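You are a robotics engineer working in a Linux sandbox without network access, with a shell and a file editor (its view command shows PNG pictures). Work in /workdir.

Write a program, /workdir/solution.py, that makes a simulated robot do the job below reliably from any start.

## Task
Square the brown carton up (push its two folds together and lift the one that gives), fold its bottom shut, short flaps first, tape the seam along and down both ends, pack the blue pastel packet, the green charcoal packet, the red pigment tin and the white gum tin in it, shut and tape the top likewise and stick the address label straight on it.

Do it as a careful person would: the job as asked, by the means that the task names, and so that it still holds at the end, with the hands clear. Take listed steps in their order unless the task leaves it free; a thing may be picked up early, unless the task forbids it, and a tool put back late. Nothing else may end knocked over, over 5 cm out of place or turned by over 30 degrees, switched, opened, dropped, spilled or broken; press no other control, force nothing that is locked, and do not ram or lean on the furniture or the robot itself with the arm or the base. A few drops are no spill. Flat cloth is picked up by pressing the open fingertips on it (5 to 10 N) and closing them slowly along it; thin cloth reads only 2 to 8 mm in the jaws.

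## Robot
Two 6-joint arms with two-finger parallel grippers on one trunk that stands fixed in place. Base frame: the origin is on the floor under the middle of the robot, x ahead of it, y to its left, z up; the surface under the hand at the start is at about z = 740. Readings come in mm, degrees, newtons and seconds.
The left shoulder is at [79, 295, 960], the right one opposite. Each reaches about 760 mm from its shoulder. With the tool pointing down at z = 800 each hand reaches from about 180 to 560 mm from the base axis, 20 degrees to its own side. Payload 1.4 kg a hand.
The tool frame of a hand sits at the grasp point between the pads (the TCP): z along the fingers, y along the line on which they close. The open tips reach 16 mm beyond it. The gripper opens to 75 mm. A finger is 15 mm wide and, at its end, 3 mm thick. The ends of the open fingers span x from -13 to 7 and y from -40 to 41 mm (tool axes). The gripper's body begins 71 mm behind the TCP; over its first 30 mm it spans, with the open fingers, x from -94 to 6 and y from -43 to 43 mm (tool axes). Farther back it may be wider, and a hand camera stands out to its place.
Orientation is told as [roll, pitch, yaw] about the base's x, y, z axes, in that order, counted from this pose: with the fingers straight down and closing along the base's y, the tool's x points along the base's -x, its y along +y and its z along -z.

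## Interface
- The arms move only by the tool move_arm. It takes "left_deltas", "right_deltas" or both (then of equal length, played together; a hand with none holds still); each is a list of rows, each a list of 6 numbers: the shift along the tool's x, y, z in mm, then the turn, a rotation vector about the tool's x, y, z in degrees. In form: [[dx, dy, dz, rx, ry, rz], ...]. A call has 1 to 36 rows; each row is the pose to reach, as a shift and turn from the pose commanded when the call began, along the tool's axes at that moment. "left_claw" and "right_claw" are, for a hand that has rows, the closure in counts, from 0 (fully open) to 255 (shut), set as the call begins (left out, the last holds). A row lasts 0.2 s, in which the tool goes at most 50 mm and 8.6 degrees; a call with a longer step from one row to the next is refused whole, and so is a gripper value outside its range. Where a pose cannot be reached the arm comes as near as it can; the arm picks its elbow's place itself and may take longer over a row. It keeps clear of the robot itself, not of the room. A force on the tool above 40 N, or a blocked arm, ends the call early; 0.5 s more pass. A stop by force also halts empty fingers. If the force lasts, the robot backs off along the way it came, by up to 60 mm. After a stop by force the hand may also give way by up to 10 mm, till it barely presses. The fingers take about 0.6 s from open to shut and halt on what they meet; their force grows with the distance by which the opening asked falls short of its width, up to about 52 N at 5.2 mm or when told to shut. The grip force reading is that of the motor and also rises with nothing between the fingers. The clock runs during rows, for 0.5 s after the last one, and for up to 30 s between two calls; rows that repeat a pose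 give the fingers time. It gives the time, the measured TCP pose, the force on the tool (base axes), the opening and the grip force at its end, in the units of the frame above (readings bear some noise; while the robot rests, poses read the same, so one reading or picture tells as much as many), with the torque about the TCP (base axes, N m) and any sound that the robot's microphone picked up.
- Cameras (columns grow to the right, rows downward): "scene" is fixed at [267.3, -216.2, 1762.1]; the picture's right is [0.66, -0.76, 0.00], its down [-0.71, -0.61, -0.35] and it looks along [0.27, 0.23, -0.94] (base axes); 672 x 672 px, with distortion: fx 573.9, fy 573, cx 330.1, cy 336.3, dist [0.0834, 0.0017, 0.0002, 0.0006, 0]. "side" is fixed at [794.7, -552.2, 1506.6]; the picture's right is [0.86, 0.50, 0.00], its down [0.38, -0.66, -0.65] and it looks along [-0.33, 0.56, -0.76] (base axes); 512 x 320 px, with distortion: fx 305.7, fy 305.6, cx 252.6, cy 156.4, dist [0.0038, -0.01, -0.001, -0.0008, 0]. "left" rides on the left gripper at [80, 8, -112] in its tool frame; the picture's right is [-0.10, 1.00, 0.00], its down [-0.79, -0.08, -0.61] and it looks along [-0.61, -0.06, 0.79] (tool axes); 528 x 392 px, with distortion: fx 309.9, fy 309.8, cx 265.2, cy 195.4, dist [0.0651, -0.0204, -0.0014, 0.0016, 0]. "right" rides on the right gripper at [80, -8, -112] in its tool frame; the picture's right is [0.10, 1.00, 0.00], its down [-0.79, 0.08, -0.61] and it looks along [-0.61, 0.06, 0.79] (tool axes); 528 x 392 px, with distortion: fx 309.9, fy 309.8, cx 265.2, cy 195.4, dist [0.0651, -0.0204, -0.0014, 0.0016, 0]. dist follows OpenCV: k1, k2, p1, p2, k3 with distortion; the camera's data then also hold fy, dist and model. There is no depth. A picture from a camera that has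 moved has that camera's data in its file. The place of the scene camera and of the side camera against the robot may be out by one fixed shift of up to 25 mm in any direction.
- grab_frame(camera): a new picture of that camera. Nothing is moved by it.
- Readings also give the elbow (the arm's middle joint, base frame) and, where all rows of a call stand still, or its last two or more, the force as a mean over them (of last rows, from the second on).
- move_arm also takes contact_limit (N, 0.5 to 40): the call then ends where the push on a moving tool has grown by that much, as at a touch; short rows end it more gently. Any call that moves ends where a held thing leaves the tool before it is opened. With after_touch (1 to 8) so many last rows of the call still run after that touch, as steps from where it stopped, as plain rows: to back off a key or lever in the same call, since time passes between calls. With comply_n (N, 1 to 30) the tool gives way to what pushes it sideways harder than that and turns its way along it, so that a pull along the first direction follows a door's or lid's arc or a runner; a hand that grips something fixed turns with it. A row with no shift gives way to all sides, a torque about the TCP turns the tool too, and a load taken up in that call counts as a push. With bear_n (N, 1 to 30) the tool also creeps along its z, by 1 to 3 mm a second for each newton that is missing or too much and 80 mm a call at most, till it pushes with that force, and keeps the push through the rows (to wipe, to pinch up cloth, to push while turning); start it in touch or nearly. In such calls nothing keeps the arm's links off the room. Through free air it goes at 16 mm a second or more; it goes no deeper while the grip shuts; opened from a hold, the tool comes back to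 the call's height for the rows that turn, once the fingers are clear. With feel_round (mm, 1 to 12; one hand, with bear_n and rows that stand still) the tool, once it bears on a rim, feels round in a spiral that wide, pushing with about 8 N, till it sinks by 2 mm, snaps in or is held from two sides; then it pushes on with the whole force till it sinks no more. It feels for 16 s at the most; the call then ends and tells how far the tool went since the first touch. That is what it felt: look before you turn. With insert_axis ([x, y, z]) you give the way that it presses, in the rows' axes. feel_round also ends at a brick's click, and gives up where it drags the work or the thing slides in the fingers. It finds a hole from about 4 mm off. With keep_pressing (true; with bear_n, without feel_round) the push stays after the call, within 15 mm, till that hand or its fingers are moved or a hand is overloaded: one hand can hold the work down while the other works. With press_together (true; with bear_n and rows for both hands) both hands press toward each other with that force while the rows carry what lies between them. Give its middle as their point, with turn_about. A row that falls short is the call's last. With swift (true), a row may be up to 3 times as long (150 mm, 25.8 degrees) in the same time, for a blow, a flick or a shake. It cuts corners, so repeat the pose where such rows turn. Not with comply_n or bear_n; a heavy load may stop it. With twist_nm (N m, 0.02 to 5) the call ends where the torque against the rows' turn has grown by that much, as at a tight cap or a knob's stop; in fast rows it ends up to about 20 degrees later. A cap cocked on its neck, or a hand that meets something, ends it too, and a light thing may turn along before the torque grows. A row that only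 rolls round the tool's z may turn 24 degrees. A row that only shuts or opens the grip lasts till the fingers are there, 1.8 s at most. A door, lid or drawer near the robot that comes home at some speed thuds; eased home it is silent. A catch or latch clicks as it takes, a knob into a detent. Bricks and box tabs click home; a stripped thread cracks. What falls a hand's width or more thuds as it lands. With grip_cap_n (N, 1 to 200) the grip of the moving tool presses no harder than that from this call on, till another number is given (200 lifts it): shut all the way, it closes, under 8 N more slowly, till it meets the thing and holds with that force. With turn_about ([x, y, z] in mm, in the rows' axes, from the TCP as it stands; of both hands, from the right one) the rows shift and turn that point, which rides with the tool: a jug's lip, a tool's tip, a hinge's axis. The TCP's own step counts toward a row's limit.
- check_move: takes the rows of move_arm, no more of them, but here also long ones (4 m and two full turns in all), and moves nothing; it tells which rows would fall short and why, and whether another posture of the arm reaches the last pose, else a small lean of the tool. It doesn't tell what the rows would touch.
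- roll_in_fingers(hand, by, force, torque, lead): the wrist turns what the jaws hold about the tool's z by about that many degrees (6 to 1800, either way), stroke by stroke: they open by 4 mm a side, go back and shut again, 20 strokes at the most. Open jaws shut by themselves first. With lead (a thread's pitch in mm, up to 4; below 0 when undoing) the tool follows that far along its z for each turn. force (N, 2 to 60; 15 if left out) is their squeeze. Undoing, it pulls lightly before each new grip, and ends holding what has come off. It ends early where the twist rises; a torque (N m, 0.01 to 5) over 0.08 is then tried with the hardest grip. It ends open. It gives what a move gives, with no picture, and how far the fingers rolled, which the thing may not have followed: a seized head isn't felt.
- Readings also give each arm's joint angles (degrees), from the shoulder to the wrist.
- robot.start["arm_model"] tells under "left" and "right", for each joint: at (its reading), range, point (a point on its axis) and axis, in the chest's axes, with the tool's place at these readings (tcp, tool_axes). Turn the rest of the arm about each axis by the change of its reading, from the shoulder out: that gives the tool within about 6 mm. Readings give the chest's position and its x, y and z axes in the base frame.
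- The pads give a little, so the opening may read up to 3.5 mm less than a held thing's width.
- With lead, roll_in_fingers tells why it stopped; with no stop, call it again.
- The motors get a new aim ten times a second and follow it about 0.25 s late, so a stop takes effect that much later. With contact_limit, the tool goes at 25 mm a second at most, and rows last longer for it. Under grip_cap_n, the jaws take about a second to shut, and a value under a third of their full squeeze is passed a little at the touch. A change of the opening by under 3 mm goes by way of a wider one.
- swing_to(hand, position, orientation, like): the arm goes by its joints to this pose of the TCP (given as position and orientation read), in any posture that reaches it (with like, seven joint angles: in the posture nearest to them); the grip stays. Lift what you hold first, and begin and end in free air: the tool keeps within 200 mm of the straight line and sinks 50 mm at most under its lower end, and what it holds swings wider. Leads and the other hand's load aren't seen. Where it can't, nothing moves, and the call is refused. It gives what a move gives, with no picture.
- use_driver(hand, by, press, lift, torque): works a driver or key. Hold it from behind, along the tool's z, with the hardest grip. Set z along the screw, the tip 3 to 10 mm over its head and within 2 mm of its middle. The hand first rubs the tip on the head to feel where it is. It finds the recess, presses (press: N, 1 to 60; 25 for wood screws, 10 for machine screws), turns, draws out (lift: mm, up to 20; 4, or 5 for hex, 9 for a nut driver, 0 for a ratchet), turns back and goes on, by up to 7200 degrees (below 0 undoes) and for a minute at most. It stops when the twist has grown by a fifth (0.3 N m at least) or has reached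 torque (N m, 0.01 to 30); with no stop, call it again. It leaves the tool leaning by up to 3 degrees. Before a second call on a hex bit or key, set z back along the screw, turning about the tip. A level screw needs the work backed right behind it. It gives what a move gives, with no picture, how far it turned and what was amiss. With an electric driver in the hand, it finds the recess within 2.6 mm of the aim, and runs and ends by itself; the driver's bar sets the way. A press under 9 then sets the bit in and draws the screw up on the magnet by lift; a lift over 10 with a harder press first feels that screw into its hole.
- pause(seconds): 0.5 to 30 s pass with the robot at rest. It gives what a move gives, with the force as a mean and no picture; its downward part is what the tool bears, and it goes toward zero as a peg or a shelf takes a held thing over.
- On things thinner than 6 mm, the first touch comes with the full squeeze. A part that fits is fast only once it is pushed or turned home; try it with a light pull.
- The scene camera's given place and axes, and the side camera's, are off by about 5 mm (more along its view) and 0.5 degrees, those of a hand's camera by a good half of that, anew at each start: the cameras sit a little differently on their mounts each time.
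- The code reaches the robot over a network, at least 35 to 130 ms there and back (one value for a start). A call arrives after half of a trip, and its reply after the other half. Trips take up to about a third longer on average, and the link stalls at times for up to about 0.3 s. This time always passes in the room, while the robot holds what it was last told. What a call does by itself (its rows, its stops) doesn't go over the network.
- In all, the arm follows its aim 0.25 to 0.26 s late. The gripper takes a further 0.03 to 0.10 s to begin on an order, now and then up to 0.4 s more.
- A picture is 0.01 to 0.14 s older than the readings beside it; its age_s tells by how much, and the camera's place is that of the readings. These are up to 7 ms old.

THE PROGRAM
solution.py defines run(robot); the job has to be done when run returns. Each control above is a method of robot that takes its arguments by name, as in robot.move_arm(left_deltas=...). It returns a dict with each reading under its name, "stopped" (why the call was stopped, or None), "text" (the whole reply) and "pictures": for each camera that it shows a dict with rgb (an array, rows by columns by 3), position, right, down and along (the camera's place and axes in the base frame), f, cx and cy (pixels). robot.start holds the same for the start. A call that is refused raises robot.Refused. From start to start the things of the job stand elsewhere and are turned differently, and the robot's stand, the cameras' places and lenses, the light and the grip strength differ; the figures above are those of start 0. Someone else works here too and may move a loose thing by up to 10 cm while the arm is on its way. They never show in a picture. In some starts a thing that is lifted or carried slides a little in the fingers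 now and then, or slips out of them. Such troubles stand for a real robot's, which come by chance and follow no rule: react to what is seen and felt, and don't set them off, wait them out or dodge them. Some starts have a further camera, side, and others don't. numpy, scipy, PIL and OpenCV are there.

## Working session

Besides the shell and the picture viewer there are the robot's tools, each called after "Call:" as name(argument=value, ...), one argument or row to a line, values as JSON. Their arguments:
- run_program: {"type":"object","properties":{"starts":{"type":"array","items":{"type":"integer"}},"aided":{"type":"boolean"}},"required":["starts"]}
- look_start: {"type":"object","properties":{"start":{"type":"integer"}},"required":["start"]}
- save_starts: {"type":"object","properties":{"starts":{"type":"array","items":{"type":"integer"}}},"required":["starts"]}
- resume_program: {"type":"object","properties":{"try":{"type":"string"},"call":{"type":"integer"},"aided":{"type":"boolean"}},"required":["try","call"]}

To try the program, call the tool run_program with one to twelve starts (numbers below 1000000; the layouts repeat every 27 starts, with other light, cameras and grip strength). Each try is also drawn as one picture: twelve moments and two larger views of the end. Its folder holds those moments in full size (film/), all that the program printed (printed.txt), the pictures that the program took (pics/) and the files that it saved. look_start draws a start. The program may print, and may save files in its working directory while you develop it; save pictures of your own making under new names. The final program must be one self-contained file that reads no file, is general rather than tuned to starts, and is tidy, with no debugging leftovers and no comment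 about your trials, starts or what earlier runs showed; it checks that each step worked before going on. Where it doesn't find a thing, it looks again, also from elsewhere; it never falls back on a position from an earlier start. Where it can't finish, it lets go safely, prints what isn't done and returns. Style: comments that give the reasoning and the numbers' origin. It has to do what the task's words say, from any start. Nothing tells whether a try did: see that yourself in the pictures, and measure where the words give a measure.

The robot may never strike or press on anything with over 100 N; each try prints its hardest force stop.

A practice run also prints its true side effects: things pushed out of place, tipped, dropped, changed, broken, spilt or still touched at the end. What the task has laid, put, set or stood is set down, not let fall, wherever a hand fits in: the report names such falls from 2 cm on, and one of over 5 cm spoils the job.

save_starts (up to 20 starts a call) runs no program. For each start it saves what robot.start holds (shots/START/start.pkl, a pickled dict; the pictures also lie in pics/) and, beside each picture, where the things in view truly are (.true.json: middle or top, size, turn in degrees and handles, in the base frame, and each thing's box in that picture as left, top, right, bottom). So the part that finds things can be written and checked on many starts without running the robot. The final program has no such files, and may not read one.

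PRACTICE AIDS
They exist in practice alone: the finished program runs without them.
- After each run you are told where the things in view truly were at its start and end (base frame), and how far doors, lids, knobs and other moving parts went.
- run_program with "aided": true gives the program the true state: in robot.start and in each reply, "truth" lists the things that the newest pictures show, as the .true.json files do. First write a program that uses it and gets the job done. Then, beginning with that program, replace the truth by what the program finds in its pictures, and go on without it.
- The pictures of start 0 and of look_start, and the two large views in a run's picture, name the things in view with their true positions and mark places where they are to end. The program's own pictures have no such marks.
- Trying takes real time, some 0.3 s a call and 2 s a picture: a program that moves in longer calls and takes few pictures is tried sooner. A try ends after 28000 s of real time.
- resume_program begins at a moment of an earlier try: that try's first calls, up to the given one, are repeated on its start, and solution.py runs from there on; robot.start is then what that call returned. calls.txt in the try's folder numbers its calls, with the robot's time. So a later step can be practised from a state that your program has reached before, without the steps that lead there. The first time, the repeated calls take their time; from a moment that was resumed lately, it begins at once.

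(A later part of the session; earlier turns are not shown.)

```bash
cd /workdir; head -70 runs/076_start51/log.txt | cut -c1-230; echo; head -50 runs/076_start51/moves.txt | cut -c1-220
```

```text
258.0 > carry_carton
274.4  L 409,-24,877 e 0,-2,1 F 1,-8,0 R 405,-275,878 e 0,2,1 F 2,8,0 | c 401,-154,877 hd -91 up 0,-100,0 bbf=1.9 ltf=0.9 lw=89.2 rw=89.2
277.0  L 402,36,878 e -2,-1,2 F -2,-2,1 R 405,-216,878 e 1,2,2 F 2,8,0 | c 398,-94,876 hd -90 up 0,-100,0 bbf=1.9 ltf=0.9 lw=88.6 rw=88.6
279.7  L 401,59,874 e -3,-1,-2 F 0,2,3 R 402,-238,877 e -2,1,1 F -2,-3,1 | c 398,-93,876 hd -89 up 0,-100,0 ftf=1.2 ltf=0.9 lw=88.4 rw=88.4
287.9 fit 2 share 0.71 [406.  -90.5 876.5] -88.9 moved [ 2.  -0.6  0. ] [88.8  0.   0.   0.   0.   0.6 -0.5  1.7  0.5]
287.9 fit 2 share 0.71 [406.4 -95.3 876.5] -89.1 moved [-0.4 54.7  0. ] [88.8  0.   0.   0.   0.   0.6 -0.5  1.7  0.5]
308.2  R 462,-93,1035 e -2,-1,2 F -1,0,1 | c 398,-94,876 hd -90 up 0,-100,0 ftf=1.2 ltf=0.9 lw=88.3 rw=88.3
326.4  L 348,-90,1037 e 1,0,3 F -1,2,2 | c 385,-78,876 hd -77 up 0,-100,0 ftf=1.2 ltf=0.9 lw=87.7 rw=87.7
326.4 > crease
340.7  L 404,41,968 e 0,-3,-19 F 1,1,2 R 406,-226,986 e -2,-2,-1 F 1,1,-2 | c 376,-95,876 hd -70 up 0,-100,0 bbf=1.9 ftf=1.1 lbf=5.3 lw=80 rw=80
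342.3  L 386,26,946 e -18,15,-39 F 2,-3,7 R 411,-199,985 e 3,-8,1 F 0,4,-4 | c 375,-95,876 hd -70 up 0,-100,0 bbf=-1.2 fbf=-3.8 lbf=12.3 lw=62.6 rbf=7 rw=62.6
343.9  L 377,7,936 e -26,20,-34 F 3,-4,4 R 419,-180,972 e 11,-12,2 F 0,6,-9 | c 375,-99,876 hd -57 up 0,-100,0 bbf=-5.8 btf=-3.8 fbf=-6.9 ftf=-2 lbf=11.6 lw=45 rbf=10.2 rw=45
345.4  L 378,-4,921 e -26,23,-26 F 3,-5,-4 R 429,-167,955 e 21,-14,8 F -1,7,-11 | c 371,-100,876 hd -49 up 0,-100,-1 bbf=-5.6 btf=-8.4 fbf=-9.4 ftf=-3.5 lbf=12.1 lw=32.1 rbf=7.9 rw=32.1
347.2  L 380,-13,906 e -24,17,-14 F 3,-4,-10 R 435,-163,937 e 27,-12,17 F -1,5,-16 | c 368,-104,875 hd -45 up 1,-100,-2 bbf=-7.4 btf=-14.3 fbf=-10 ftf=-2.5 lbf=11.6 lw=23.4 rbf=8.8 rw=23.4
348.8  L 378,-13,905 e -25,8,9 F 2,-3,-19 R 439,-163,935 e 30,-2,39 F 2,4,-26 | c 369,-102,875 hd -44 up 1,-100,-2 bbf=-7.4 btf=-14.4 fbf=-10.4 ftf=-5.8 lbf=11.7 lw=21.5 rbf=6.9 rw=21.5
350.4  L 382,5,905 e -22,8,28 F 3,1,-22 R 440,-179,929 e 32,-2,52 F 3,-1,-28 | c 375,-90,874 hd -44 up -2,-100,6 bbf=-7.5 btf=1.1 fbf=-16 ftf=-22.2 lbf=12.6 lw=21.1 rbf=2.5 rw=21.1
352.1  L 381,15,908 e -23,9,38 F 2,5,-24 R 436,-204,925 e 27,-16,54 F 0,-5,-18 | c 374,-91,874 hd -42 up -1,-100,6 bbf=-11.3 btf=-3.6 fbf=-28.3 ftf=-22.1 lbf=12.4 lw=17.3 rbf=5.6 rtf=-4.4 rw=17.3
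353.8  L 381,16,909 e -23,10,38 F 2,5,-25 R 436,-206,925 e 28,-18,55 F 0,-5,-19 | c 374,-90,874 hd -42 up -1,-100,5 bbf=-11.2 btf=-3.6 fbf=-28.3 ftf=-22 lbf=12.6 lw=17.4 rbf=5.6 rtf=-4.3 rw=17.4
363.5  L 375,-6,939 e -29,15,-31 F 3,2,16 R 413,-162,969 e 4,-3,-2 F -1,-1,6 | c 362,-100,880 hd -44 up 8,-100,-1 bbf=-1.9 fbf=-13.9 ftf=-8.6 lbf=5.6 lw=27.7 rbf=2.4 rtf=-0.9 rw=27.7
371.0 fit 2 share 0.00 [406.  -90.5 876.5] -88.9 moved [0. 0. 0.] [ 88.8   0.    0.    0.    0.    0.6 100.4   1.7 100.4]
371.0 fit 2 share 0.00 [406.  -90.5 876.5] -88.9 moved [0. 0. 0.] [ 88.8   0.    0.    0.    0.    0.6  53.4   1.7 100.4]
371.0 fit 2 share 0.00 [406.  -90.5 876.5] -88.9 moved [0. 0. 0.] [ 88.8   0.    0.    0.    0.    0.6   6.4   1.7 100.4]
371.0 fit 2 share 0.00 [406.  -90.5 876.5] -88.9 moved [0. 0. 0.] [ 88.8   0.    0.    0.    0.    0.6 100.4   1.7  53.4]
371.0 fit 2 share 0.00 [406.  -90.5 876.5] -88.9 moved [0. 0. 0.] [88.8  0.   0.   0.   0.   0.6 53.4  1.7 53.4]
371.0 fit 2 share 0.00 [406.  -90.5 876.5] -88.9 moved [0. 0. 0.] [88.8  0.   0.   0.   0.   0.6  6.4  1.7 53.4]
371.0 fit 2 share 0.00 [406.  -90.5 876.5] -88.9 moved [0. 0. 0.] [ 88.8   0.    0.    0.    0.    0.6 100.4   1.7   6.4]
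371.0 fit 2 share 0.00 [406.  -90.5 876.5] -88.9 moved [0. 0. 0.] [88.8  0.   0.   0.   0.   0.6 53.4  1.7  6.4]
371.0 fit 2 share 0.00 [406.  -90.5 876.5] -88.9 moved [0. 0. 0.] [88.8  0.   0.   0.   0.   0.6  6.4  1.7  6.4]
378.6 fit 3 share 0.00 [406.  -90.5 876.5] -88.9 moved [0. 0. 0.] [ 88.8   0.    0.    0.    0.    0.6 100.4   1.7 100.4]
378.6 fit 3 share 0.00 [406.  -90.5 876.5] -88.9 moved [0. 0. 0.] [ 88.8   0.    0.    0.    0.    0.6  53.4   1.7 100.4]
378.6 fit 3 share 0.00 [406.  -90.5 876.5] -88.9 moved [0. 0. 0.] [ 88.8   0.    0.    0.    0.    0.6   6.4   1.7 100.4]
378.6 fit 3 share 0.00 [406.  -90.5 876.5] -88.9 moved [0. 0. 0.] [ 88.8   0.    0.    0.    0.    0.6 100.4   1.7  53.4]
378.6 fit 3 share 0.00 [406.  -90.5 876.5] -88.9 moved [0. 0. 0.] [88.8  0.   0.   0.   0.   0.6 53.4  1.7 53.4]
378.6 fit 3 share 0.00 [406.  -90.5 876.5] -88.9 moved [0. 0. 0.] [88.8  0.   0.   0.   0.   0.6  6.4  1.7 53.4]
378.6 fit 3 share 0.00 [406.  -90.5 876.5] -88.9 moved [0. 0. 0.] [ 88.8   0.    0.    0.    0.    0.6 100.4   1.7   6.4]
378.6 fit 3 share 0.00 [406.  -90.5 876.5] -88.9 moved [0. 0. 0.] [88.8  0.   0.   0.   0.   0.6 53.4  1.7  6.4]
378.6 fit 3 share 0.00 [406.  -90.5 876.5] -88.9 moved [0. 0. 0.] [88.8  0.   0.   0.   0.   0.6  6.4  1.7  6.4]
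389.6 fit 4 share 0.00 [406.  -90.5 876.5] -88.9 moved [0. 0. 0.] [ 88.8   0.    0.    0.    0.    0.6 100.4   1.7 100.4]
389.6 fit 4 share 0.00 [406.  -90.5 876.5] -88.9 moved [0. 0. 0.] [ 88.8   0.    0.    0.    0.    0.6  53.4   1.7 100.4]
389.6 fit 4 share 0.00 [406.  -90.5 876.5] -88.9 moved [0. 0. 0.] [ 88.8   0.    0.    0.    0.    0.6   6.4   1.7 100.4]
389.6 fit 4 share 0.00 [406.  -90.5 876.5] -88.9 moved [0. 0. 0.] [ 88.8   0.    0.    0.    0.    0.6 100.4   1.7  53.4]
389.6 fit 4 share 0.00 [406.  -90.5 876.5] -88.9 moved [0. 0. 0.] [88.8  0.   0.   0.   0.   0.6 53.4  1.7 53.4]
389.6 fit 4 share 0.00 [406.  -90.5 876.5] -88.9 moved [0. 0. 0.] [88.8  0.   0.   0.   0.   0.6  6.4  1.7 53.4]
389.6 fit 4 share 0.00 [406.  -90.5 876.5] -88.9 moved [0. 0. 0.] [ 88.8   0.    0.    0.    0.    0.6 100.4   1.7   6.4]
389.6 fit 4 share 0.00 [406.  -90.5 876.5] -88.9 moved [0. 0. 0.] [88.8  0.   0.   0.   0.   0.6 53.4  1.7  6.4]
389.6 fit 4 share 0.00 [406.  -90.5 876.5] -88.9 moved [0. 0. 0.] [88.8  0.   0.   0.   0.   0.6  6.4  1.7  6.4]
401.0 fit 5 share 0.00 [406.  -90.5 876.5] -88.9 moved [0. 0. 0.] [ 88.8   0.    0.    0.    0.    0.6 100.4   1.7 100.4]
401.0 fit 5 share 0.00 [406.  -90.5 876.5] -88.9 moved [0. 0. 0.] [ 88.8   0.    0.    0.    0.    0.6  53.4   1.7 100.4]
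401.0 fit 5 share 0.00 [406.  -90.5 876.5] -88.9 moved [0. 0. 0.] [ 88.8   0.    0.    0.    0.    0.6   6.4   1.7 100.4]
401.0 fit 5 share 0.00 [406.  -90.5 876.5] -88.9 moved [0. 0. 0.] [ 88.8   0.    0.    0.    0.    0.6 100.4   1.7  53.4]
401.0 fit 5 share 0.00 [406.  -90.5 876.5] -88.9 moved [0. 0. 0.] [88.8  0.   0.   0.   0.   0.6 53.4  1.7 53.4]
401.0 fit 5 share 0.00 [406.  -90.5 876.5] -88.9 moved [0. 0. 0.] [88.8  0.   0.   0.   0.   0.6  6.4  1.7 53.4]
401.0 fit 5 share 0.00 [406.  -90.5 876.5] -88.9 moved [0. 0. 0.] [ 88.8   0.    0.    0.    0.    0.6 100.4   1.7   6.4]
401.0 fit 5 share 0.00 [406.  -90.5 876.5] -88.9 moved [0. 0. 0.] [88.8  0.   0.   0.   0.   0.6 53.4  1.7  6.4]
401.0 fit 5 share 0.00 [406.  -90.5 876.5] -88.9 moved [0. 0. 0.] [88.8  0.   0.   0.   0.   0.6  6.4  1.7  6.4]
414.6 fit 6 share 0.00 [406.  -90.5 876.5] -88.9 moved [0. 0. 0.] [ 88.8   0.    0.    0.    0.    0.6 100.4   1.7 100.4]
414.6 fit 6 share 0.00 [406.  -90.5 876.5] -88.9 moved [0. 0. 0.] [ 88.8   0.    0.    0.    0.    0.6  53.4   1.7 100.4]
414.6 fit 6 share 0.00 [406.  -90.5 876.5] -88.9 moved [0. 0. 0.] [ 88.8   0.    0.    0.    0.    0.6   6.4   1.7 100.4]
414.6 fit 6 share 0.00 [406.  -90.5 876.5] -88.9 moved [0. 0. 0.] [ 88.8   0.    0.    0.    0.    0.6 100.4   1.7  53.4]
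414.6 fit 6 share 0.00 [406.  -90.5 876.5] -88.9 moved [0. 0. 0.] [88.8  0.   0.   0.   0.   0.6 53.4  1.7 53.4]
414.6 fit 6 share 0.00 [406.  -90.5 876.5] -88.9 moved [0. 0. 0.] [88.8  0.   0.   0.   0.   0.6  6.4  1.7 53.4]
414.6 fit 6 share 0.00 [406.  -90.5 876.5] -88.9 moved [0. 0. 0.] [ 88.8   0.    0.    0.    0.    0.6 100.4   1.7   6.4]
414.6 fit 6 share 0.00 [406.  -90.5 876.5] -88.9 moved [0. 0. 0.] [88.8  0.   0.   0.   0.   0.6 53.4  1.7  6.4]
414.6 fit 6 share 0.00 [406.  -90.5 876.5] -88.9 moved [0. 0. 0.] [88.8  0.   0.   0.   0.   0.6  6.4  1.7  6.4]
414.6 > recover
435.3 > find_carton
450.6 fit 2 share 0.00 [406.  -90.5 876.5] -88.9 moved [0. 0. 0.] [ 88.8   0.    0.    0.    0.    0.6 100.4   1.7 100.4]
450.6 fit 2 share 0.00 [402.  -16.  876.5] -88.9 moved [0. 0. 0.] [ 88.8   0.    0.    0.    0.    0.6 100.4   1.7 100.4]
450.6 fit 2 share 0.00 [406.  -90.5 876.5] -88.9 moved [0. 0. 0.] [ 88.8   0.    0.    0.    0.    0.6  53.4   1.7 100.4]
450.6 fit 2 share 0.00 [402.   -4.  876.5] -88.9 moved [0. 0. 0.] [ 88.8   0.    0.    0.    0.    0.6  53.4   1.7 100.4]

268.8 travel<carry_carton L 412,-1,881 e 3,-1,4 F -1,-1,-1 ft 0,0,2 o 60 lag 10 q3 128; R 405,-301,874 e 1,-1,-2 F 3,2,-1 ft -3,1,1 o 60 lag 9 q3 91;
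269.9 settle<carry_carton L 409,0,874 e 0,1,-3 F 0,-1,-1 ft 4,-1,-3 o 60 lag 6 q3 129; R 405,-299,876 e 1,0,0 F 1,1,0 ft 4,-3,0 o 60 lag 11 q3 92;
270.9 settle<carry_carton L 407,-1,877 e -2,-1,0 F 0,-1,2 ft 0,0,-1 o 60 lag 18 q3 129;
272.0 settle<carry_carton L 412,1,876 e 3,1,0 F 1,0,-1 ft 0,-1,-2 o 60 lag 10 q3 129;
274.4 carry_carton<slide_to L 409,-24,877 e 0,-2,1 F 1,-8,0 ft -2,8,2 o 60 lag 15 q3 127; R 405,-275,878 e 0,2,1 F 2,8,0 ft 2,-9,-2 o 60 lag 21 q3 96;
277.0 carry_carton<slide_to L 402,36,878 e -2,-1,2 F -2,-2,1 ft 3,3,-2 o 60 lag 15 q3 132; R 405,-216,878 e 1,2,2 F 2,8,0 ft 3,-8,-3 o 60 lag 22 q3 104;
279.7 carry_carton<slide_to L 401,59,874 e -3,-1,-2 F 0,2,3 ft 0,-2,-2 o 60 lag 15 q3 132; R 402,-238,877 e -2,1,1 F -2,-3,1 ft -4,3,1 o 60 lag 6 q3 102;
284.8 travel<look L 383,85,1061 e 1,-1,-1 F -4,3,1 ft 2,0,1 o 60 lag 10 q3 135;
287.9 travel<look R 405,-346,949 e 0,2,0 F -2,-2,2 ft 2,-3,-1 o 60 lag 10 q3 109;
290.6 grip<travel R 405,-347,950 e 0,1,1 F -1,-1,2 ft 3,-2,-1 o 0 lag 9 q3 109;
300.1 travel<ease_outward L 274,558,1078 e -2,-2,-1 F -1,1,-1 ft -2,-3,-4 o 60 lag 5 q3 95; R 463,-93,1035 e -1,-2,2 F -1,0,2 ft -5,-4,-3 o 0 lag 2 q3 58;
301.1 settle<ease_outward R 465,-92,1034 e 2,-1,1 F 0,1,1 ft -4,-5,-3 o 0 lag 9 q3 58;
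302.3 settle<ease_outward R 463,-89,1029 e 0,2,-4 F -1,1,1 ft 5,4,3 o 0 lag 11 q3 59;
303.3 settle<ease_outward R 463,-93,1033 e -1,-1,0 F -3,0,5 ft 0,-1,-2 o 0 lag 18 q3 58;
308.2 ease_outward<fold_short_flaps R 462,-93,1035 e -2,-1,2 F -1,0,1 ft -5,-5,-4 o 0 lag 4 q3 58;
312.2 grip<travel L 273,560,1079 e -2,0,0 F 0,1,-1 ft -1,-2,-1 o 0 lag 3 q3 95;
318.5 travel<ease_outward R 287,-562,1088 e 1,0,1 F 0,0,1 ft 3,-1,3 o 0 lag 2 q3 95; L 345,-93,1034 e -1,-3,0 F -1,1,1 ft -4,4,-4 o 0 lag 5 q3 48;
319.5 settle<ease_outward L 346,-88,1033 e -1,2,-1 F 0,1,0 ft 5,-5,3 o 0 lag 13 q3 48;
320.7 settle<ease_outward L 349,-93,1035 e 2,-3,1 F 1,0,0 ft -4,3,-3 o 0 lag 5 q3 46;
321.7 settle<ease_outward L 347,-92,1035 e 0,-2,1 F 1,0,1 ft 5,-5,3 o 0 lag 13 q3 47;
326.4 ease_outward<fold_short_flaps L 348,-90,1037 e 1,0,3 F -1,2,2 ft -4,3,-4 o 0 lag 7 q3 49;
336.3 travel<crease L 412,54,1005 e 8,-4,17 F -1,-2,-8 ft 2,1,7 o 60 lag 32 q3 76; R 408,-241,988 e 0,-1,1 F 0,2,-1 ft -4,-1,-3 o 60 lag 7 q3 86;
337.3 settle<crease L 412,54,1003 e 9,-4,16 F 0,-2,-10 ft 0,2,13 o 60 lag 51 q3 76;
338.4 settle<crease L 412,54,1002 e 8,-4,14 F 0,-2,-10 ft 0,3,15 o 60 lag 65 q3 76;
339.4 settle<crease L 411,52,1001 e 8,-6,13 F 0,-1,-9 ft 1,2,18 o 60 lag 78 q3 76;
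340.7 crease<fold_flaps L 404,41,968 e 0,-3,-19 F 1,1,2 ft 0,0,2 o 60 lag 32 q3 75; R 406,-226,986 e -2,-2,-1 F 1,1,-2 ft 4,-1,1 o 60 lag 4 q3 86;
342.3 crease<fold_flaps L 386,26,946 e -18,15,-39 F 2,-3,7 ft -4,7,0 o 61 lag 15 q3 72; R 411,-199,985 e 3,-8,1 F 0,4,-4 ft -4,-5,0 o 60 lag 14 q3 84;
343.9 crease<fold_flaps L 377,7,936 e -26,20,-34 F 3,-4,4 ft -5,8,4 o 60 lag 24 q3 71; R 419,-180,972 e 11,-12,2 F 0,6,-9 ft 2,-4,5 o 60 lag 25 q3 86;
345.4 crease<fold_flaps L 378,-4,921 e -26,23,-26 F 3,-5,-4 ft 0,5,12 o 60 lag 40 q3 72; R 429,-167,955 e 21,-14,8 F -1,7,-11 ft 2,-7,7 o 60 lag 39 q3 89;
347.2 crease<fold_flaps L 380,-13,906 e -24,17,-14 F 3,-4,-10 ft 2,4,18 o 60 lag 57 q3 76; R 435,-163,937 e 27,-12,17 F -1,5,-16 ft 3,-5,12 o 60 lag 46 q3 92;
348.8 crease<fold_flaps L 378,-13,905 e -25,8,9 F 2,-3,-19 ft 0,4,22 o 61 lag 85 q3 76; R 439,-163,935 e 30,-2,39 F 2,4,-26 ft 6,-5,22 o 59 lag 66 q3 93;
350.4 crease<fold_flaps L 382,5,905 e -22,8,28 F 3,1,-22 ft -1,3,27 o 60 lag 99 q3 72; R 440,-179,929 e 32,-2,52 F 3,-1,-28 ft 0,-2,28 o 60 lag 80 q3 93;
352.1 crease<fold_flaps L 381,15,908 e -23,9,38 F 2,5,-24 ft 1,0,28 o 60 lag 106 q3 64; R 436,-204,925 e 27,-16,54 F 0,-5,-18 ft -5,-1,23 o 60 lag 72 q3 90;
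353.8 crease<fold_flaps L 381,16,909 e -23,10,38 F 2,5,-25 ft 1,-1,30 o 60 lag 108 q3 64; R 436,-206,925 e 28,-18,55 F 0,-5,-19 ft -6,0,23 o 60 lag 73 q3 90;
363.5 crease<fold_flaps L 375,-6,939 e -29,15,-31 F 3,2,16 ft -3,2,-2 o 60 lag 9 q3 69; R 413,-162,969 e 4,-3,-2 F -1,-1,6 ft 0,1,-2 o 60 lag 17 q3 85;
367.6 travel<look L 241,108,1029 e 2,0,-2 F 0,1,-1 ft 0,-1,2 o 60 lag 10 q3 103;
371.0 travel<look R 245,-316,984 e 0,-1,-1 F -1,-2,3 ft 3,0,2 o 60 lag 9 q3 118;
378.6 travel<look L 427,135,1001 e 1,1,-3 F 1,0,2 ft -5,-2,0 o 60 lag 6 q3 84;
389.6 travel<look R 382,-134,1111 e 0,0,-1 F -1,0,2 ft -1,-3,-4 o 60 lag 5 q3 78;
401.0 travel<look L 240,123,1029 e -1,2,-1 F 3,-6,2 ft 1,2,1 o 60 lag 4 q3 146;
414.6 travel<look R 288,-158,1127 e 0,-3,-2 F -1,1,2 ft 1,0,3 o 60 lag 3 q3 117;
430.1 draw_back<recover L 243,124,1029 e 1,1,-1 F 1,0,1 ft -1,0,0 o 60 lag 2 q3 146; R 288,-158,1124 e 0,0,-3 F -1,-1,-1 ft -1,1,2 o 60 lag 6 q3 118;
431.6 grip<draw_back L 244,123,1029 e 2,0,0 F -1,2,0 ft 2,2,2 o 75 lag 2 q3 146;
433.0 grip<draw_back R 288,-159,1124 e 0,0,-3 F -1,-1,-1 ft -1,0,2 o 75 lag 6 q3 118;
435.3 draw_back<recover L 219,123,1043 e 4,1,2 F -3,2,3 ft 1,0,2 o 75 lag 4 q3 150; R 282,-173,1110 e 0,0,-4 F 0,0,-1 ft -1,2,2 o 75 lag 7 q3 122;
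441.8 travel<step_aside L 273,560,1077 e -2,-1,-2 F -1,0,-1 ft -1,-3,-3 o 75 lag 6 q3 95; R 287,-561,1088 e 2,0,1 F 1,-1,-2 ft -1,4,-4 o 75 lag 11 q3 95;
446.3 travel<look L 322,199,993 e 1,1,0 F -1,-3,-4 ft 0,1,2 o 75 lag 10 q3 108;
450.6 travel<look L 329,-89,1134 e 1,-1,7 F -1,1,0 ft -1,6,-3 o 75 lag 11 q3 37;
464.1 travel<step_aside L 277,561,1078 e 2,0,0 F 0,0,1 ft 2,1,3 o 75 lag 3 q3 96;
468.4 travel<look R 279,-300,947 e -1,1,0 F 2,3,1 ft 0,0,1 o 75 lag 6 q3 130;
```

```bash
cd /workdir; cat runs/077_start35/log.txt | cut -c1-230 | head -90
```

```text
330.5  R 454,-128,1034 e 0,-4,1 F -2,0,4 | c 410,-119,876 hd -88 up 0,-100,0 lw=87.3 rw=87.3
338.8  R 338,-118,1034 e 0,0,0 F -1,-1,2 | c 390,-117,876 hd -86 up 0,-100,0 ftf=1.1 ltf=0.9 lw=87.1 rw=87.1
338.8 > crease
354.3  L 402,12,989 e 7,-1,1 F 0,-1,-2 R 400,-258,988 e 1,-3,0 F 1,3,-4 | c 390,-118,876 hd -86 up 0,-100,0 ltf=0.9 lw=87.1 rw=87.1
355.9  L 395,-6,980 e 1,14,-5 F -1,-4,-2 R 401,-225,986 e 1,-2,2 F 1,5,-4 | c 388,-117,877 hd -84 up 1,-100,1 lbf=13.1 ltf=0.9 lw=81.7 rbf=17.2 rw=81.7
357.4  L 392,-19,962 e -1,25,-8 F 0,-7,-4 R 408,-208,974 e 8,-9,4 F 0,8,-10 | c 374,-125,877 hd -77 up 0,-100,1 bbf=-12.1 fbf=-3.4 lbf=15.9 ltf=0.9 lw=70.3 rbf=36.3 rw=70.3
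359.0  L 389,-19,937 e -5,40,-9 F 1,-9,-11 R 406,-198,960 e 6,-14,13 F 2,7,-16 | c 368,-128,876 hd -76 up 0,-100,0 bbf=-24.4 fbf=-5.8 lbf=20.4 lw=68.6 rbf=52.3 rw=68.6
360.6  L 383,-15,921 e -10,46,2 F 2,-8,-19 R 403,-195,948 e 2,-13,28 F 5,7,-28 | c 365,-129,876 hd -76 up 0,-100,0 bbf=-32.5 fbf=-7.2 lbf=23.9 lw=68.8 rbf=60.4 rw=68.8
362.1  L 381,-10,915 e -12,41,19 F 2,-3,-24 R 395,-198,940 e -5,-6,44 F 8,2,-38 | c 361,-130,876 hd -78 up 0,-100,1 bbf=-32.5 fbf=-7.8 lbf=27.6 ltf=-1.5 lw=70.8 rbf=62.8 rw=70.8
364.0 STOP stopped in row 4 (right hand): the force on the tool passed its limit at 40 N (the readings are from after the stop); the commanded pose is now the measured one [] [array([ 43.,  42.,   0.,  64.,  70.,  85., -47.]), arr
364.0 ! crease a move was stopped: stopped in row 4 (right hand): the force on the tool passed its limit at 40 N (the readings are from after the stop); the commanded pose is now the measured one
364.0 > recover
371.0 > find_carton
371.9 agree left True [0. 0. 0. 0. 0. 0.] [-0.1  0.5 -0.3  0.8 -0.5 -1. ]
372.7 agree right True [ 0.3 -0.5 -0.1  0.   0.   0.1] [ 0.2  0.   0.6  0.6 -0.8  0.2]
384.5 fit 2 share 0.47 [ 359.6 -133.9  876.5] -88.8 moved [-37.2 -12.5   0. ] [ 81.9   0.    0.    0.    0.   -6.4  14.9 -10.2  -1.5]
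384.5 fit 2 share 0.00 [ 458.  -292.   876.5] -89.0 moved [0. 0. 0.] [87.5  0.   0.   0.   0.   0.5  0.3  1.8 -0.5]
384.5 fit 2 share 0.50 [ 359.1 -132.1  876.5] -88.4 moved [-37.7 -10.8   0. ] [ 81.8   0.    0.    0.    0.   -4.2  86.3 -10.2  77.1]
384.5 fit 2 share 0.48 [ 357.1 -131.8  876.5] -88.4 moved [3.1 0.2 0. ] [ 81.9   0.    0.    0.    0.   -4.4 112.7 -10.  112.6]
384.5 fit 2 share 0.52 [ 359.1 -134.1  876.5] -88.4 moved [-37.7 -12.7   0. ] [ 81.7   0.    0.    0.    0.   -4.1  44.3 -11.2  76.2]
384.5 fit 2 share 0.53 [ 355.1 -131.7  876.5] -88.5 moved [ 37.1 -23.7   0. ] [ 81.9   0.    0.    0.    0.   -4.2  49.1 -10.2  97. ]
384.5 fit 2 share 0.47 [ 358.9 -132.7  876.5] -88.4 moved [-37.9 -11.4   0. ] [ 81.7   0.    0.    0.    0.   -4.3  15.3 -10.6  76.6]
384.5 fit 2 share 0.00 [ 462.  -312.   876.5] -89.0 moved [0. 0. 0.] [ 87.5   0.    0.    0.    0.    0.5   6.4   1.8 100.4]
384.5 fit 2 share 0.55 [ 358.9 -134.4  876.5] -88.4 moved [-37.9 -13.    0. ] [ 81.6   0.    0.    0.    0.   -3.9  83.5 -11.7  23.8]
384.5 fit 2 share 0.38 [ 362.2 -128.1  876.5] -88.8 moved [ 4.2 -0.1  0. ] [81.5  0.   0.   0.   0.   4.4 90.2 -5.2 69.5]
384.5 fit 2 share 0.59 [ 358.5 -135.6  876.5] -88.4 moved [-38.3 -14.3   0. ] [ 81.4   0.    0.    0.    0.   -3.7  43.8 -12.3  23.8]
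384.5 fit 2 share 0.58 [ 354.2 -135.3  876.5] -88.4 moved [ 40.2 -27.3   0. ] [ 81.5   0.    0.    0.    0.   -3.7  43.9 -12.3  23.8]
384.5 fit 2 share 0.42 [ 361.1 -133.4  876.5] -88.0 moved [-35.8 -12.1   0. ] [ 81.4   0.    0.    0.    0.    7.   -4.8 -10.3  30.5]
384.5 fit 2 share 0.00 [ 462.  -324.   876.5] -89.0 moved [0. 0. 0.] [87.5  0.   0.   0.   0.   0.5  6.4  1.8 53.4]
384.5 fit 2 share 0.49 [ 359.1 -132.3  876.5] -88.6 moved [-37.7 -10.9   0. ] [ 81.9   0.    0.    0.    0.   -4.7  86.3 -10.   13.5]
384.5 fit 2 share 0.00 [378.   28.  876.5] -121.0 moved [0. 0. 0.] [ 87.5   0.    0.    0.    0.    0.5 100.4   1.8   6.4]
384.5 fit 2 share 0.52 [ 359.3 -135.2  876.5] -88.7 moved [-37.5 -13.8   0. ] [ 81.7   0.    0.    0.    0.   -5.8  44.2 -11.1  12.3]
384.5 fit 2 share 0.29 [366.7  28.8 876.5] -113.1 moved [-11.3 -27.2   0. ] [105.7   0.    0.    0.    0.    0.5  77.4  18.1   6.4]
384.5 fit 2 share 0.53 [ 358.6 -134.3  876.5] -88.4 moved [-38.2 -12.9   0. ] [ 81.5   0.    0.    0.    0.   -4.   15.2 -11.6  23.6]
384.5 fit 2 share 0.00 [ 458.  -384.   876.5] -89.0 moved [0. 0. 0.] [87.5  0.   0.   0.   0.   0.5  6.4  1.8  6.4]
405.0 fit 4 share 0.43 [ 360.4 -131.   876.5] -87.9 moved [-36.4  -9.6   0. ] [ 81.6   0.    0.    0.    0.   22.6  -0.9 -10.3  23.7]
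405.0 fit 4 share 0.45 [ 359.9 -132.2  876.5] -88.0 moved [-34.1   3.8   0. ] [ 82.1   0.    0.    0.    0.   -4.4  14.9 -11.2  13.5]
405.0 fit 4 share 0.47 [ 359.8 -130.7  876.5] -88.2 moved [-37.   -9.4   0. ] [ 82.    0.    0.    0.    0.   -5.3  98.6 -10.2  76.4]
405.0 fit 4 share 0.46 [ 357.4 -131.   876.5] -88.5 moved [-24.6 -11.    0. ] [ 82.4   0.    0.    0.    0.   -1.9  97.9 -10.7  96.8]
405.0 fit 4 share 0.53 [ 356.7 -131.6  876.5] -88.3 moved [-40.1 -10.2   0. ] [ 82.4   0.    0.    0.    0.   -2.5  42.9 -12.4 117. ]
405.0 fit 4 share 0.29 [ 380.4 -130.   876.5] -97.0 moved [-37.6   2.    0. ] [91.8  0.   0.   0.   0.   9.4 40.6 -4.8 93.8]
405.0 fit 4 share 0.52 [ 357.  -131.6  876.5] -88.3 moved [-39.8 -10.3   0. ] [ 82.4   0.    0.    0.    0.   -2.7  42.8 -12.3 121.3]
405.0 fit 4 share 0.00 [ 406.  -312.   876.5] -81.0 moved [0. 0. 0.] [ 87.5   0.    0.    0.    0.    0.5   6.4   1.8 100.4]
405.0 fit 4 share 0.52 [ 359.6 -132.1  876.5] -88.0 moved [-37.2 -10.8   0. ] [ 82.    0.    0.    0.    0.   -4.1  98.  -12.4  26.2]
405.0 fit 4 share 0.19 [379.2  32.3 876.5] -107.7 moved [-30.8  -7.7   0. ] [100.3   0.    0.    0.    0.    3.2  92.7  -7.3  53.1]
405.0 fit 4 share 0.56 [ 359.8 -132.3  876.5] -88.0 moved [-37. -11.   0.] [ 82.    0.    0.    0.    0.   -4.2  42.4 -12.   26.2]
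405.0 fit 4 share 0.52 [ 361.1 -132.2  876.5] -88.1 moved [-52.9  -0.2   0. ] [ 82.    0.    0.    0.    0.   -4.5  42.1 -11.4  43.3]
405.0 fit 4 share 0.53 [ 357.  -132.5  876.5] -88.3 moved [-39.8 -11.1   0. ] [ 82.5   0.    0.    0.    0.   -2.7  42.7 -13.5  53.8]
405.0 fit 4 share 0.00 [ 406.  -320.   876.5] -81.0 moved [0. 0. 0.] [87.5  0.   0.   0.   0.   0.5  6.4  1.8 53.4]
405.0 fit 4 share 0.46 [ 360.3 -130.6  876.5] -88.3 moved [-36.5  -9.3   0. ] [ 82.    0.    0.    0.    0.   -5.4  98.6 -10.9  13.3]
405.0 fit 4 share 0.20 [374.7  27.  876.5] -108.2 moved [-27.3  -9.    0. ] [100.7   0.    0.    0.    0.    3.9  85.5 -13.4   6.4]
405.0 fit 4 share 0.51 [ 360.9 -132.2  876.5] -88.0 moved [-36.  -10.8   0. ] [ 81.9   0.    0.    0.    0.   -4.8  42.2 -11.4  13.5]
405.0 fit 4 share 0.00 [410.   48.  876.5] -105.0 moved [0. 0. 0.] [87.5  0.   0.   0.   0.   0.5 53.4  1.8  6.4]
405.0 fit 4 share 0.51 [ 356.  -131.3  876.5] -88.3 moved [-40.8  -9.9   0. ] [ 82.2   0.    0.    0.    0.   -2.5  42.6 -12.3   9.8]
405.0 fit 4 share 0.43 [ 358.9 -133.8  876.5] -87.7 moved [-35.1   6.2   0. ] [ 81.4   0.    0.    0.    0.    9.   -5.2 -11.2  23.6]
405.0 > carry_carton
440.3  L 354,-8,873 e -2,-3,-2 F 2,-7,-1 R 366,-257,876 e 1,3,0 F 1,7,0 | c 361,-128,874 hd -88 up 0,-100,2 bbf=-15 fbf=-1.4 lbf=26 lw=89.2 rbf=44.4 rw=89.2
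442.9  L 388,23,874 e -4,-4,-2 F -1,0,2 R 390,-225,877 e -3,3,2 F 3,9,-2 | c 391,-97,875 hd -90 up 0,-100,2 bbf=-15 fbf=-1.4 lbf=26 lw=89.9 rbf=44.4 rw=89.9
445.5  L 390,48,872 e -2,-1,-4 F -1,4,2 R 393,-250,874 e 1,-1,-2 F -2,-2,0 | c 391,-97,874 hd -90 up 0,-100,3 bbf=-15 btf=1.2 lbf=26 lw=89.4 rbf=44.3 rw=89.4
458.7 fit 2 share 0.50 [ 388.4 -104.   876.5] -90.3 moved [-3.6 -3.7  0. ] [ 89.4   0.    0.    0.    0.   -4.2  42.4 -12.   26.2]
458.7 fit 2 share 0.51 [ 382.5 -107.3  876.5] -90.2 moved [22.7 25.   0. ] [ 89.7   0.    0.    0.    0.   -4.2  42.4 -12.   26.2]
463.7 fit 3 share 0.56 [ 387.1 -103.2  876.5] -89.8 moved [-4.9 -3.   0. ] [ 89.2   0.    0.    0.    0.   -4.2  42.4 -12.   26.2]
463.7 fit 3 share 0.56 [ 382.4 -105.3  876.5] -89.8 moved [22.6 27.   0. ] [ 88.9   0.    0.    0.    0.   -4.2  42.4 -12.   26.2]
481.2  R 464,-105,1041 e 2,0,2 F -2,0,2 | c 391,-97,874 hd -90 up 0,-100,2 bbf=-15 btf=1.2 fbf=-1.4 lbf=26 lw=89.3 rbf=44.3 rw=89.3
498.3  L 320,-102,1038 e -2,0,2 F -2,4,5 | c 376,-91,874 hd -84 up 0,-100,2 bbf=-15 fbf=-1.5 lbf=26 lw=88.4 rbf=44.3 rw=88.4
498.3 > crease
513.1  L 386,6,986 e -1,4,-1 F 1,-2,-2 R 386,-209,987 e -1,0,1 F 1,1,-3 | c 376,-92,874 hd -84 up 0,-100,3 bbf=-15 fbf=-1.5 lbf=26 lw=88.4 rbf=44.3 rw=88.4
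514.7  L 387,-24,972 e 1,2,2 F 0,-3,-4 R 382,-176,969 e -5,4,-1 F 1,3,-4 | c 378,-106,875 hd -85 up 0,-100,2 bbf=-15 fbf=-2.3 lbf=38.1 lw=83.6 rbf=48.7 rtf=1.1 rw=83.6
516.5  L 390,-38,956 e 4,2,9 F 1,-4,-10 R 383,-165,943 e -6,1,-3 F 1,1,-6 | c 379,-109,875 hd -85 up 0,-100,2 bbf=-14.9 fbf=-2.1 lbf=55.8 lw=86 rbf=71.8 rtf=1.9 rw=86
518.1  L 393,-45,928 e 7,-2,8 F 1,-2,-11 R 382,-165,921 e -6,-2,1 F 2,1,-10 | c 380,-112,875 hd -85 up 0,-100,2 bbf=-14.9 fbf=-1.5 lbf=87.9 lw=87.7 rbf=91 rtf=2.1 rw=87.7
519.8  L 387,-27,896 e 1,6,0 F 0,2,-9 R 384,-181,894 e -4,-7,-2 F 1,-1,-9 | c 378,-109,875 hd -86 up 0,-100,2 bbf=-14.9 fbf=-1.4 lbf=132.9 ltf=1.5 lw=87.4 rbf=119.5 rw=87.4
521.4  L 382,-7,878 e -5,10,1 F 0,4,-2 R 391,-189,881 e 3,1,5 F 1,-4,-9 | c 378,-108,875 hd -86 up 0,-100,2 bbf=-14.9 fbf=-1.4 lbf=165.7 ltf=1.4 lw=86.9 rbf=133.2 rtf=-1.2 rw=86.9
523.2  L 381,1,876 e -5,7,6 F 0,4,-1 R 384,-208,872 e -4,-8,2 F 0,-4,-1 | c 377,-107,874 hd -87 up 0,-100,3 bbf=-14.9 fbf=-1.4 lbf=172 ltf=1.6 lw=86.4 rbf=158.8 rtf=-1.9 rw=86.4
524.8  L 382,1,876 e -4,7,6 F 1,3,-2 R 384,-209,872 e -4,-8,1 F 0,-3,-2 | c 377,-106,874 hd -87 up 0,-100,2 bbf=-14.9 fbf=-1.4 lbf=172 ltf=1.6 lw=86.4 rbf=159.1 rtf=-1.9 rw=86.4
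534.4  L 386,-34,966 e 0,0,-5 F -1,2,6 R 389,-168,971 e 1,4,0 F -1,-3,7 | c 376,-105,874 hd -87 up 0,-100,2 bbf=-14.9 fbf=-1.4 lbf=108.7 ltf=1.4 lw=87.6 rbf=108.8 rtf=-0.9 rw=87.6
541.2 fit 2 share 0.60 [ 372.1 -110.4  876.5] -86.5 moved [-15.   -7.2   0. ] [ 87.4   0.    0.    0.    0.   -2.4 107.5 -13.7 109. ]
541.2 fit 2 share 0.56 [ 372.  -110.3  876.5] -86.5 moved [-15.1  -7.1   0. ] [ 87.5   0.    0.    0.    0.   -2.3  61.5 -13.8 108.9]
541.2 fit 2 share 0.49 [ 372.  -110.9  876.5] -86.5 moved [-15.   -7.7   0. ] [ 87.2   0.    0.    0.    0.   -2.1   4.7 -12.  110.6]
541.2 fit 2 share 0.52 [ 372.7 -112.3  876.5] -86.6 moved [-14.3  -9.1   0. ] [ 87.4   0.    0.    0.    0.   -2.1 108.9 -12.8  51. ]
541.2 fit 2 share 0.49 [ 372.7 -111.3  876.5] -86.7 moved [-14.4  -8.1   0. ] [ 87.6   0.    0.    0.    0.   -1.8  57.6 -12.2  51.6]
541.2 fit 2 share 0.44 [ 372.1 -108.4  876.5] -87.2 moved [-15.   -5.2   0. ] [87.7  0.   0.   0.   0.  -0.8  7.3 -9.9 50.9]
541.2 fit 2 share 0.47 [ 372.5 -109.9  876.5] -86.9 moved [-14.5  -6.7   0. ] [ 86.7   0.    0.    0.    0.   -2.7 107.8 -10.7  -8.6]
541.2 fit 2 share 0.47 [ 372.8 -111.   876.5] -86.5 moved [-14.2  -7.8   0. ] [ 87.6   0.    0.    0.    0.   -2.4  88.4 -13.6  20.7]
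541.2 fit 2 share 0.38 [ 372.  -108.1  876.5] -86.9 moved [-15.1  -4.9   0. ] [87.2  0.   0.   0.   0.  -1.3  7.  -9.9 -9.1]
541.2 == checkpoint 04
541.2 fold the short bottom flaps | c 376,-104,874 hd -87 up 0,-100,2 bbf=-14.9 fbf=-1.4 lbf=108.7 ltf=1.4 lw=87.6 rbf=108.8 rw=87.6
541.2 ('label', '-161,293,-59', 'yaw', -33, 'tilt', 0, [814.0, 816.0], 0)
```

```bash
cd /workdir; cat dev/t18.py; for r in runs/06[0-9]_* runs/07[0-4]_*; do a=$(grep -a "stand the carton up |" $r/log.txt 2>/dev/null| sed 's/.*up 0*[-0-9,]* *//' | tr ' ' '\n' | grep -E "bbf|fbf|^lw" | tr '\n' ' '); b=$(grep -a "pack the goods |" $r/log.txt 2>/dev/null| tr ' ' '\n' | grep -E "btf|ftf|^lw" | tr '\n' ' '); c=$(grep -aE "fold the short" $r/log.txt 2>/dev/null| tr ' ' '\n' | grep -E "^[fb][bt]f=-" | tr '\n' ' '); n=$(grep -ac "> crease" $r/log.txt 2>/dev/null); [ -n "$a$b" ] && echo "${r#runs/} | $a| $b| after: $c| creases $n"; done
```

```text
import re,sys,glob,numpy as np
# short-flap creasings: truth before, fitted shape before, lags (y) of both hands per stage
for d in sorted(glob.glob('/workdir/runs/0[67]*_start*')):
    if not any(a in d for a in sys.argv[1:]): continue
    try: L=open(d+'/log.txt').read().split('\n'); M=open(d+'/moves.txt').read().split('\n')
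    except OSError: continue
    tr='';fit=''
    for l in L:
        if ' | c ' in l and ('stand the' in l or 'pack the' in l): tr=l.split('|')[1]; tr=' '.join(w for w in tr.split() if '=' in w and not w.endswith('=90') and w[:2]!='rw'); top='pack' in l
        m=re.match(r'\S+ fit \d share (\S+) .*\] \[(.*)\]$',l)
        if m and float(m[1])>.5: v=np.array(m[2].split(),float); fit='%.0f/%.0f,%.0f'%(v[0],v[5],v[7]) if len(v)==9 else fit
        if '> crease' in l and tr:
            t=float(l.split()[0]); rows=[x for x in M if 'crease<' in x and 'settle' not in x and 'travel' not in x and t<float(x.split()[0])<t+45][1:8]
            e=[[np.array(x.split(','),float) for x in re.findall(r' e (\S+)',r)] for r in rows]
            print(d.split('/')[-1].replace('_start','/').ljust(6),'T' if top else 'B',tr.ljust(20),fit.ljust(9),' '.join('%3.0f%4.0f|'%(a[1],-b[1]) for a,b in e[:4]),'x',' '.join('%3.0f'%(a[0]-b[0]) for a,b in e[:5])); tr=''
060_start1 | bbf=2 lw=88 | lw=88 | after: | creases 4
060_start10 | lw=88 | lw=88 | after: | creases 4
060_start11 | bbf=2 lw=88 | lw=88 | after: | creases 4
060_start12 | bbf=2 lw=88 | lw=88 | after: | creases 4
060_start13 | bbf=2 lw=88 | lw=88 | after: | creases 4
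060_start14 | bbf=2 lw=87 | | after: | creases 2
060_start15 | bbf=2 lw=88 | lw=88 | after: bbf=-2 | creases 4
060_start4 | bbf=2 lw=88 | lw=88 | after: | creases 4
060_start6 | lw=89 | lw=88 | after: | creases 4
060_start9 | bbf=2 lw=89 | lw=88 | after: | creases 4
064_start16 | bbf=2 lw=88 | lw=88 | after: | creases 4
064_start17 | bbf=2 lw=88 | lw=88 | after: bbf=-2 | creases 4
064_start18 | lw=87 | | after: bbf=-2 | creases 2
064_start19 | bbf=2 lw=87 | | after: bbf=-2 | creases 2
064_start20 | lw=87 | | after: bbf=-2 | creases 2
064_start22 | bbf=2 lw=87 | lw=88 | after: bbf=-2 | creases 4
064_start23 | bbf=2 lw=88 | | after: | creases 2
064_start24 | bbf=2 lw=89 | | after: | creases 2
064_start25 | bbf=2 lw=88 | lw=88 | after: | creases 4
064_start26 | bbf=2 lw=87 | lw=88 | after: bbf=-2 | creases 4
064_start5 | bbf=2 lw=88 | | after: bbf=-2 | creases 2
067_start16 | bbf=2 lw=88 | lw=88 | after: | creases 4
067_start18 | lw=86 | lw=91 | after: bbf=-2 | creases 4
067_start19 | lw=87 | lw=92 | after: bbf=-2 | creases 4
067_start20 | bbf=2 lw=89 | lw=88 | after: | creases 4
067_start21 | bbf=2 lw=88 | lw=88 | after: | creases 4
067_start22 | bbf=2 lw=89 | lw=88 | after: | creases 6
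067_start23 | bbf=2 lw=86 | | after: bbf=-2 | creases 2
067_start5 | bbf=2 lw=88 | | after: | creases 2
069_start1 | lw=89 | lw=88 | after: | creases 4
069_start11 | bbf=2 lw=84 | lw=88 | after: bbf=-2 | creases 4
069_start14 | bbf=2 lw=87 | lw=88 | after: bbf=-2 | creases 5
069_start22 | bbf=2 lw=87 | lw=88 | after: bbf=-2 | creases 4
069_start23 | bbf=2 lw=87 | lw=88 | after: bbf=-2 | creases 4
069_start5 | bbf=2 lw=90 | lw=88 | after: bbf=-2 | creases 4
069_start7 | lw=85 | lw=88 | after: bbf=-2 | creases 7
069_start8 | bbf=2 lw=85 | lw=88 | after: bbf=-2 | creases 4
071_start29 | bbf=2 lw=87 | lw=88 | after: bbf=-2 | creases 4
071_start30 | bbf=2 lw=86 | | after: bbf=-2 | creases 2
071_start31 | bbf=2 lw=89 | lw=88 | after: | creases 4
071_start44 | lw=86 | lw=88 | after: bbf=-2 | creases 4
071_start51 | lw=88 | lw=88 | after: bbf=-2 | creases 4
071_start52 | bbf=2 lw=89 | lw=88 | after: | creases 4
071_start53 | bbf=2 lw=85 | lw=88 | after: bbf=-2 | creases 4
074_start27 | bbf=2 lw=84 | lw=88 | after: bbf=-2 | creases 4
074_start30 | bbf=2 lw=87 | lw=88 | after: bbf=-2 | creases 4
074_start32 | lw=90 | ftf=3 lw=88 | after: bbf=-2 | creases 6
074_start33 | lw=88 | lw=88 | after: | creases 4
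074_start34 | bbf=2 lw=87 | lw=88 | after: | creases 4
074_start35 | bbf=2 lw=87 | | after: | creases 2
074_start44 | bbf=2 lw=88 | lw=88 | after: | creases 4
074_start51 | bbf=2 lw=89 | | after: | creases 1
```

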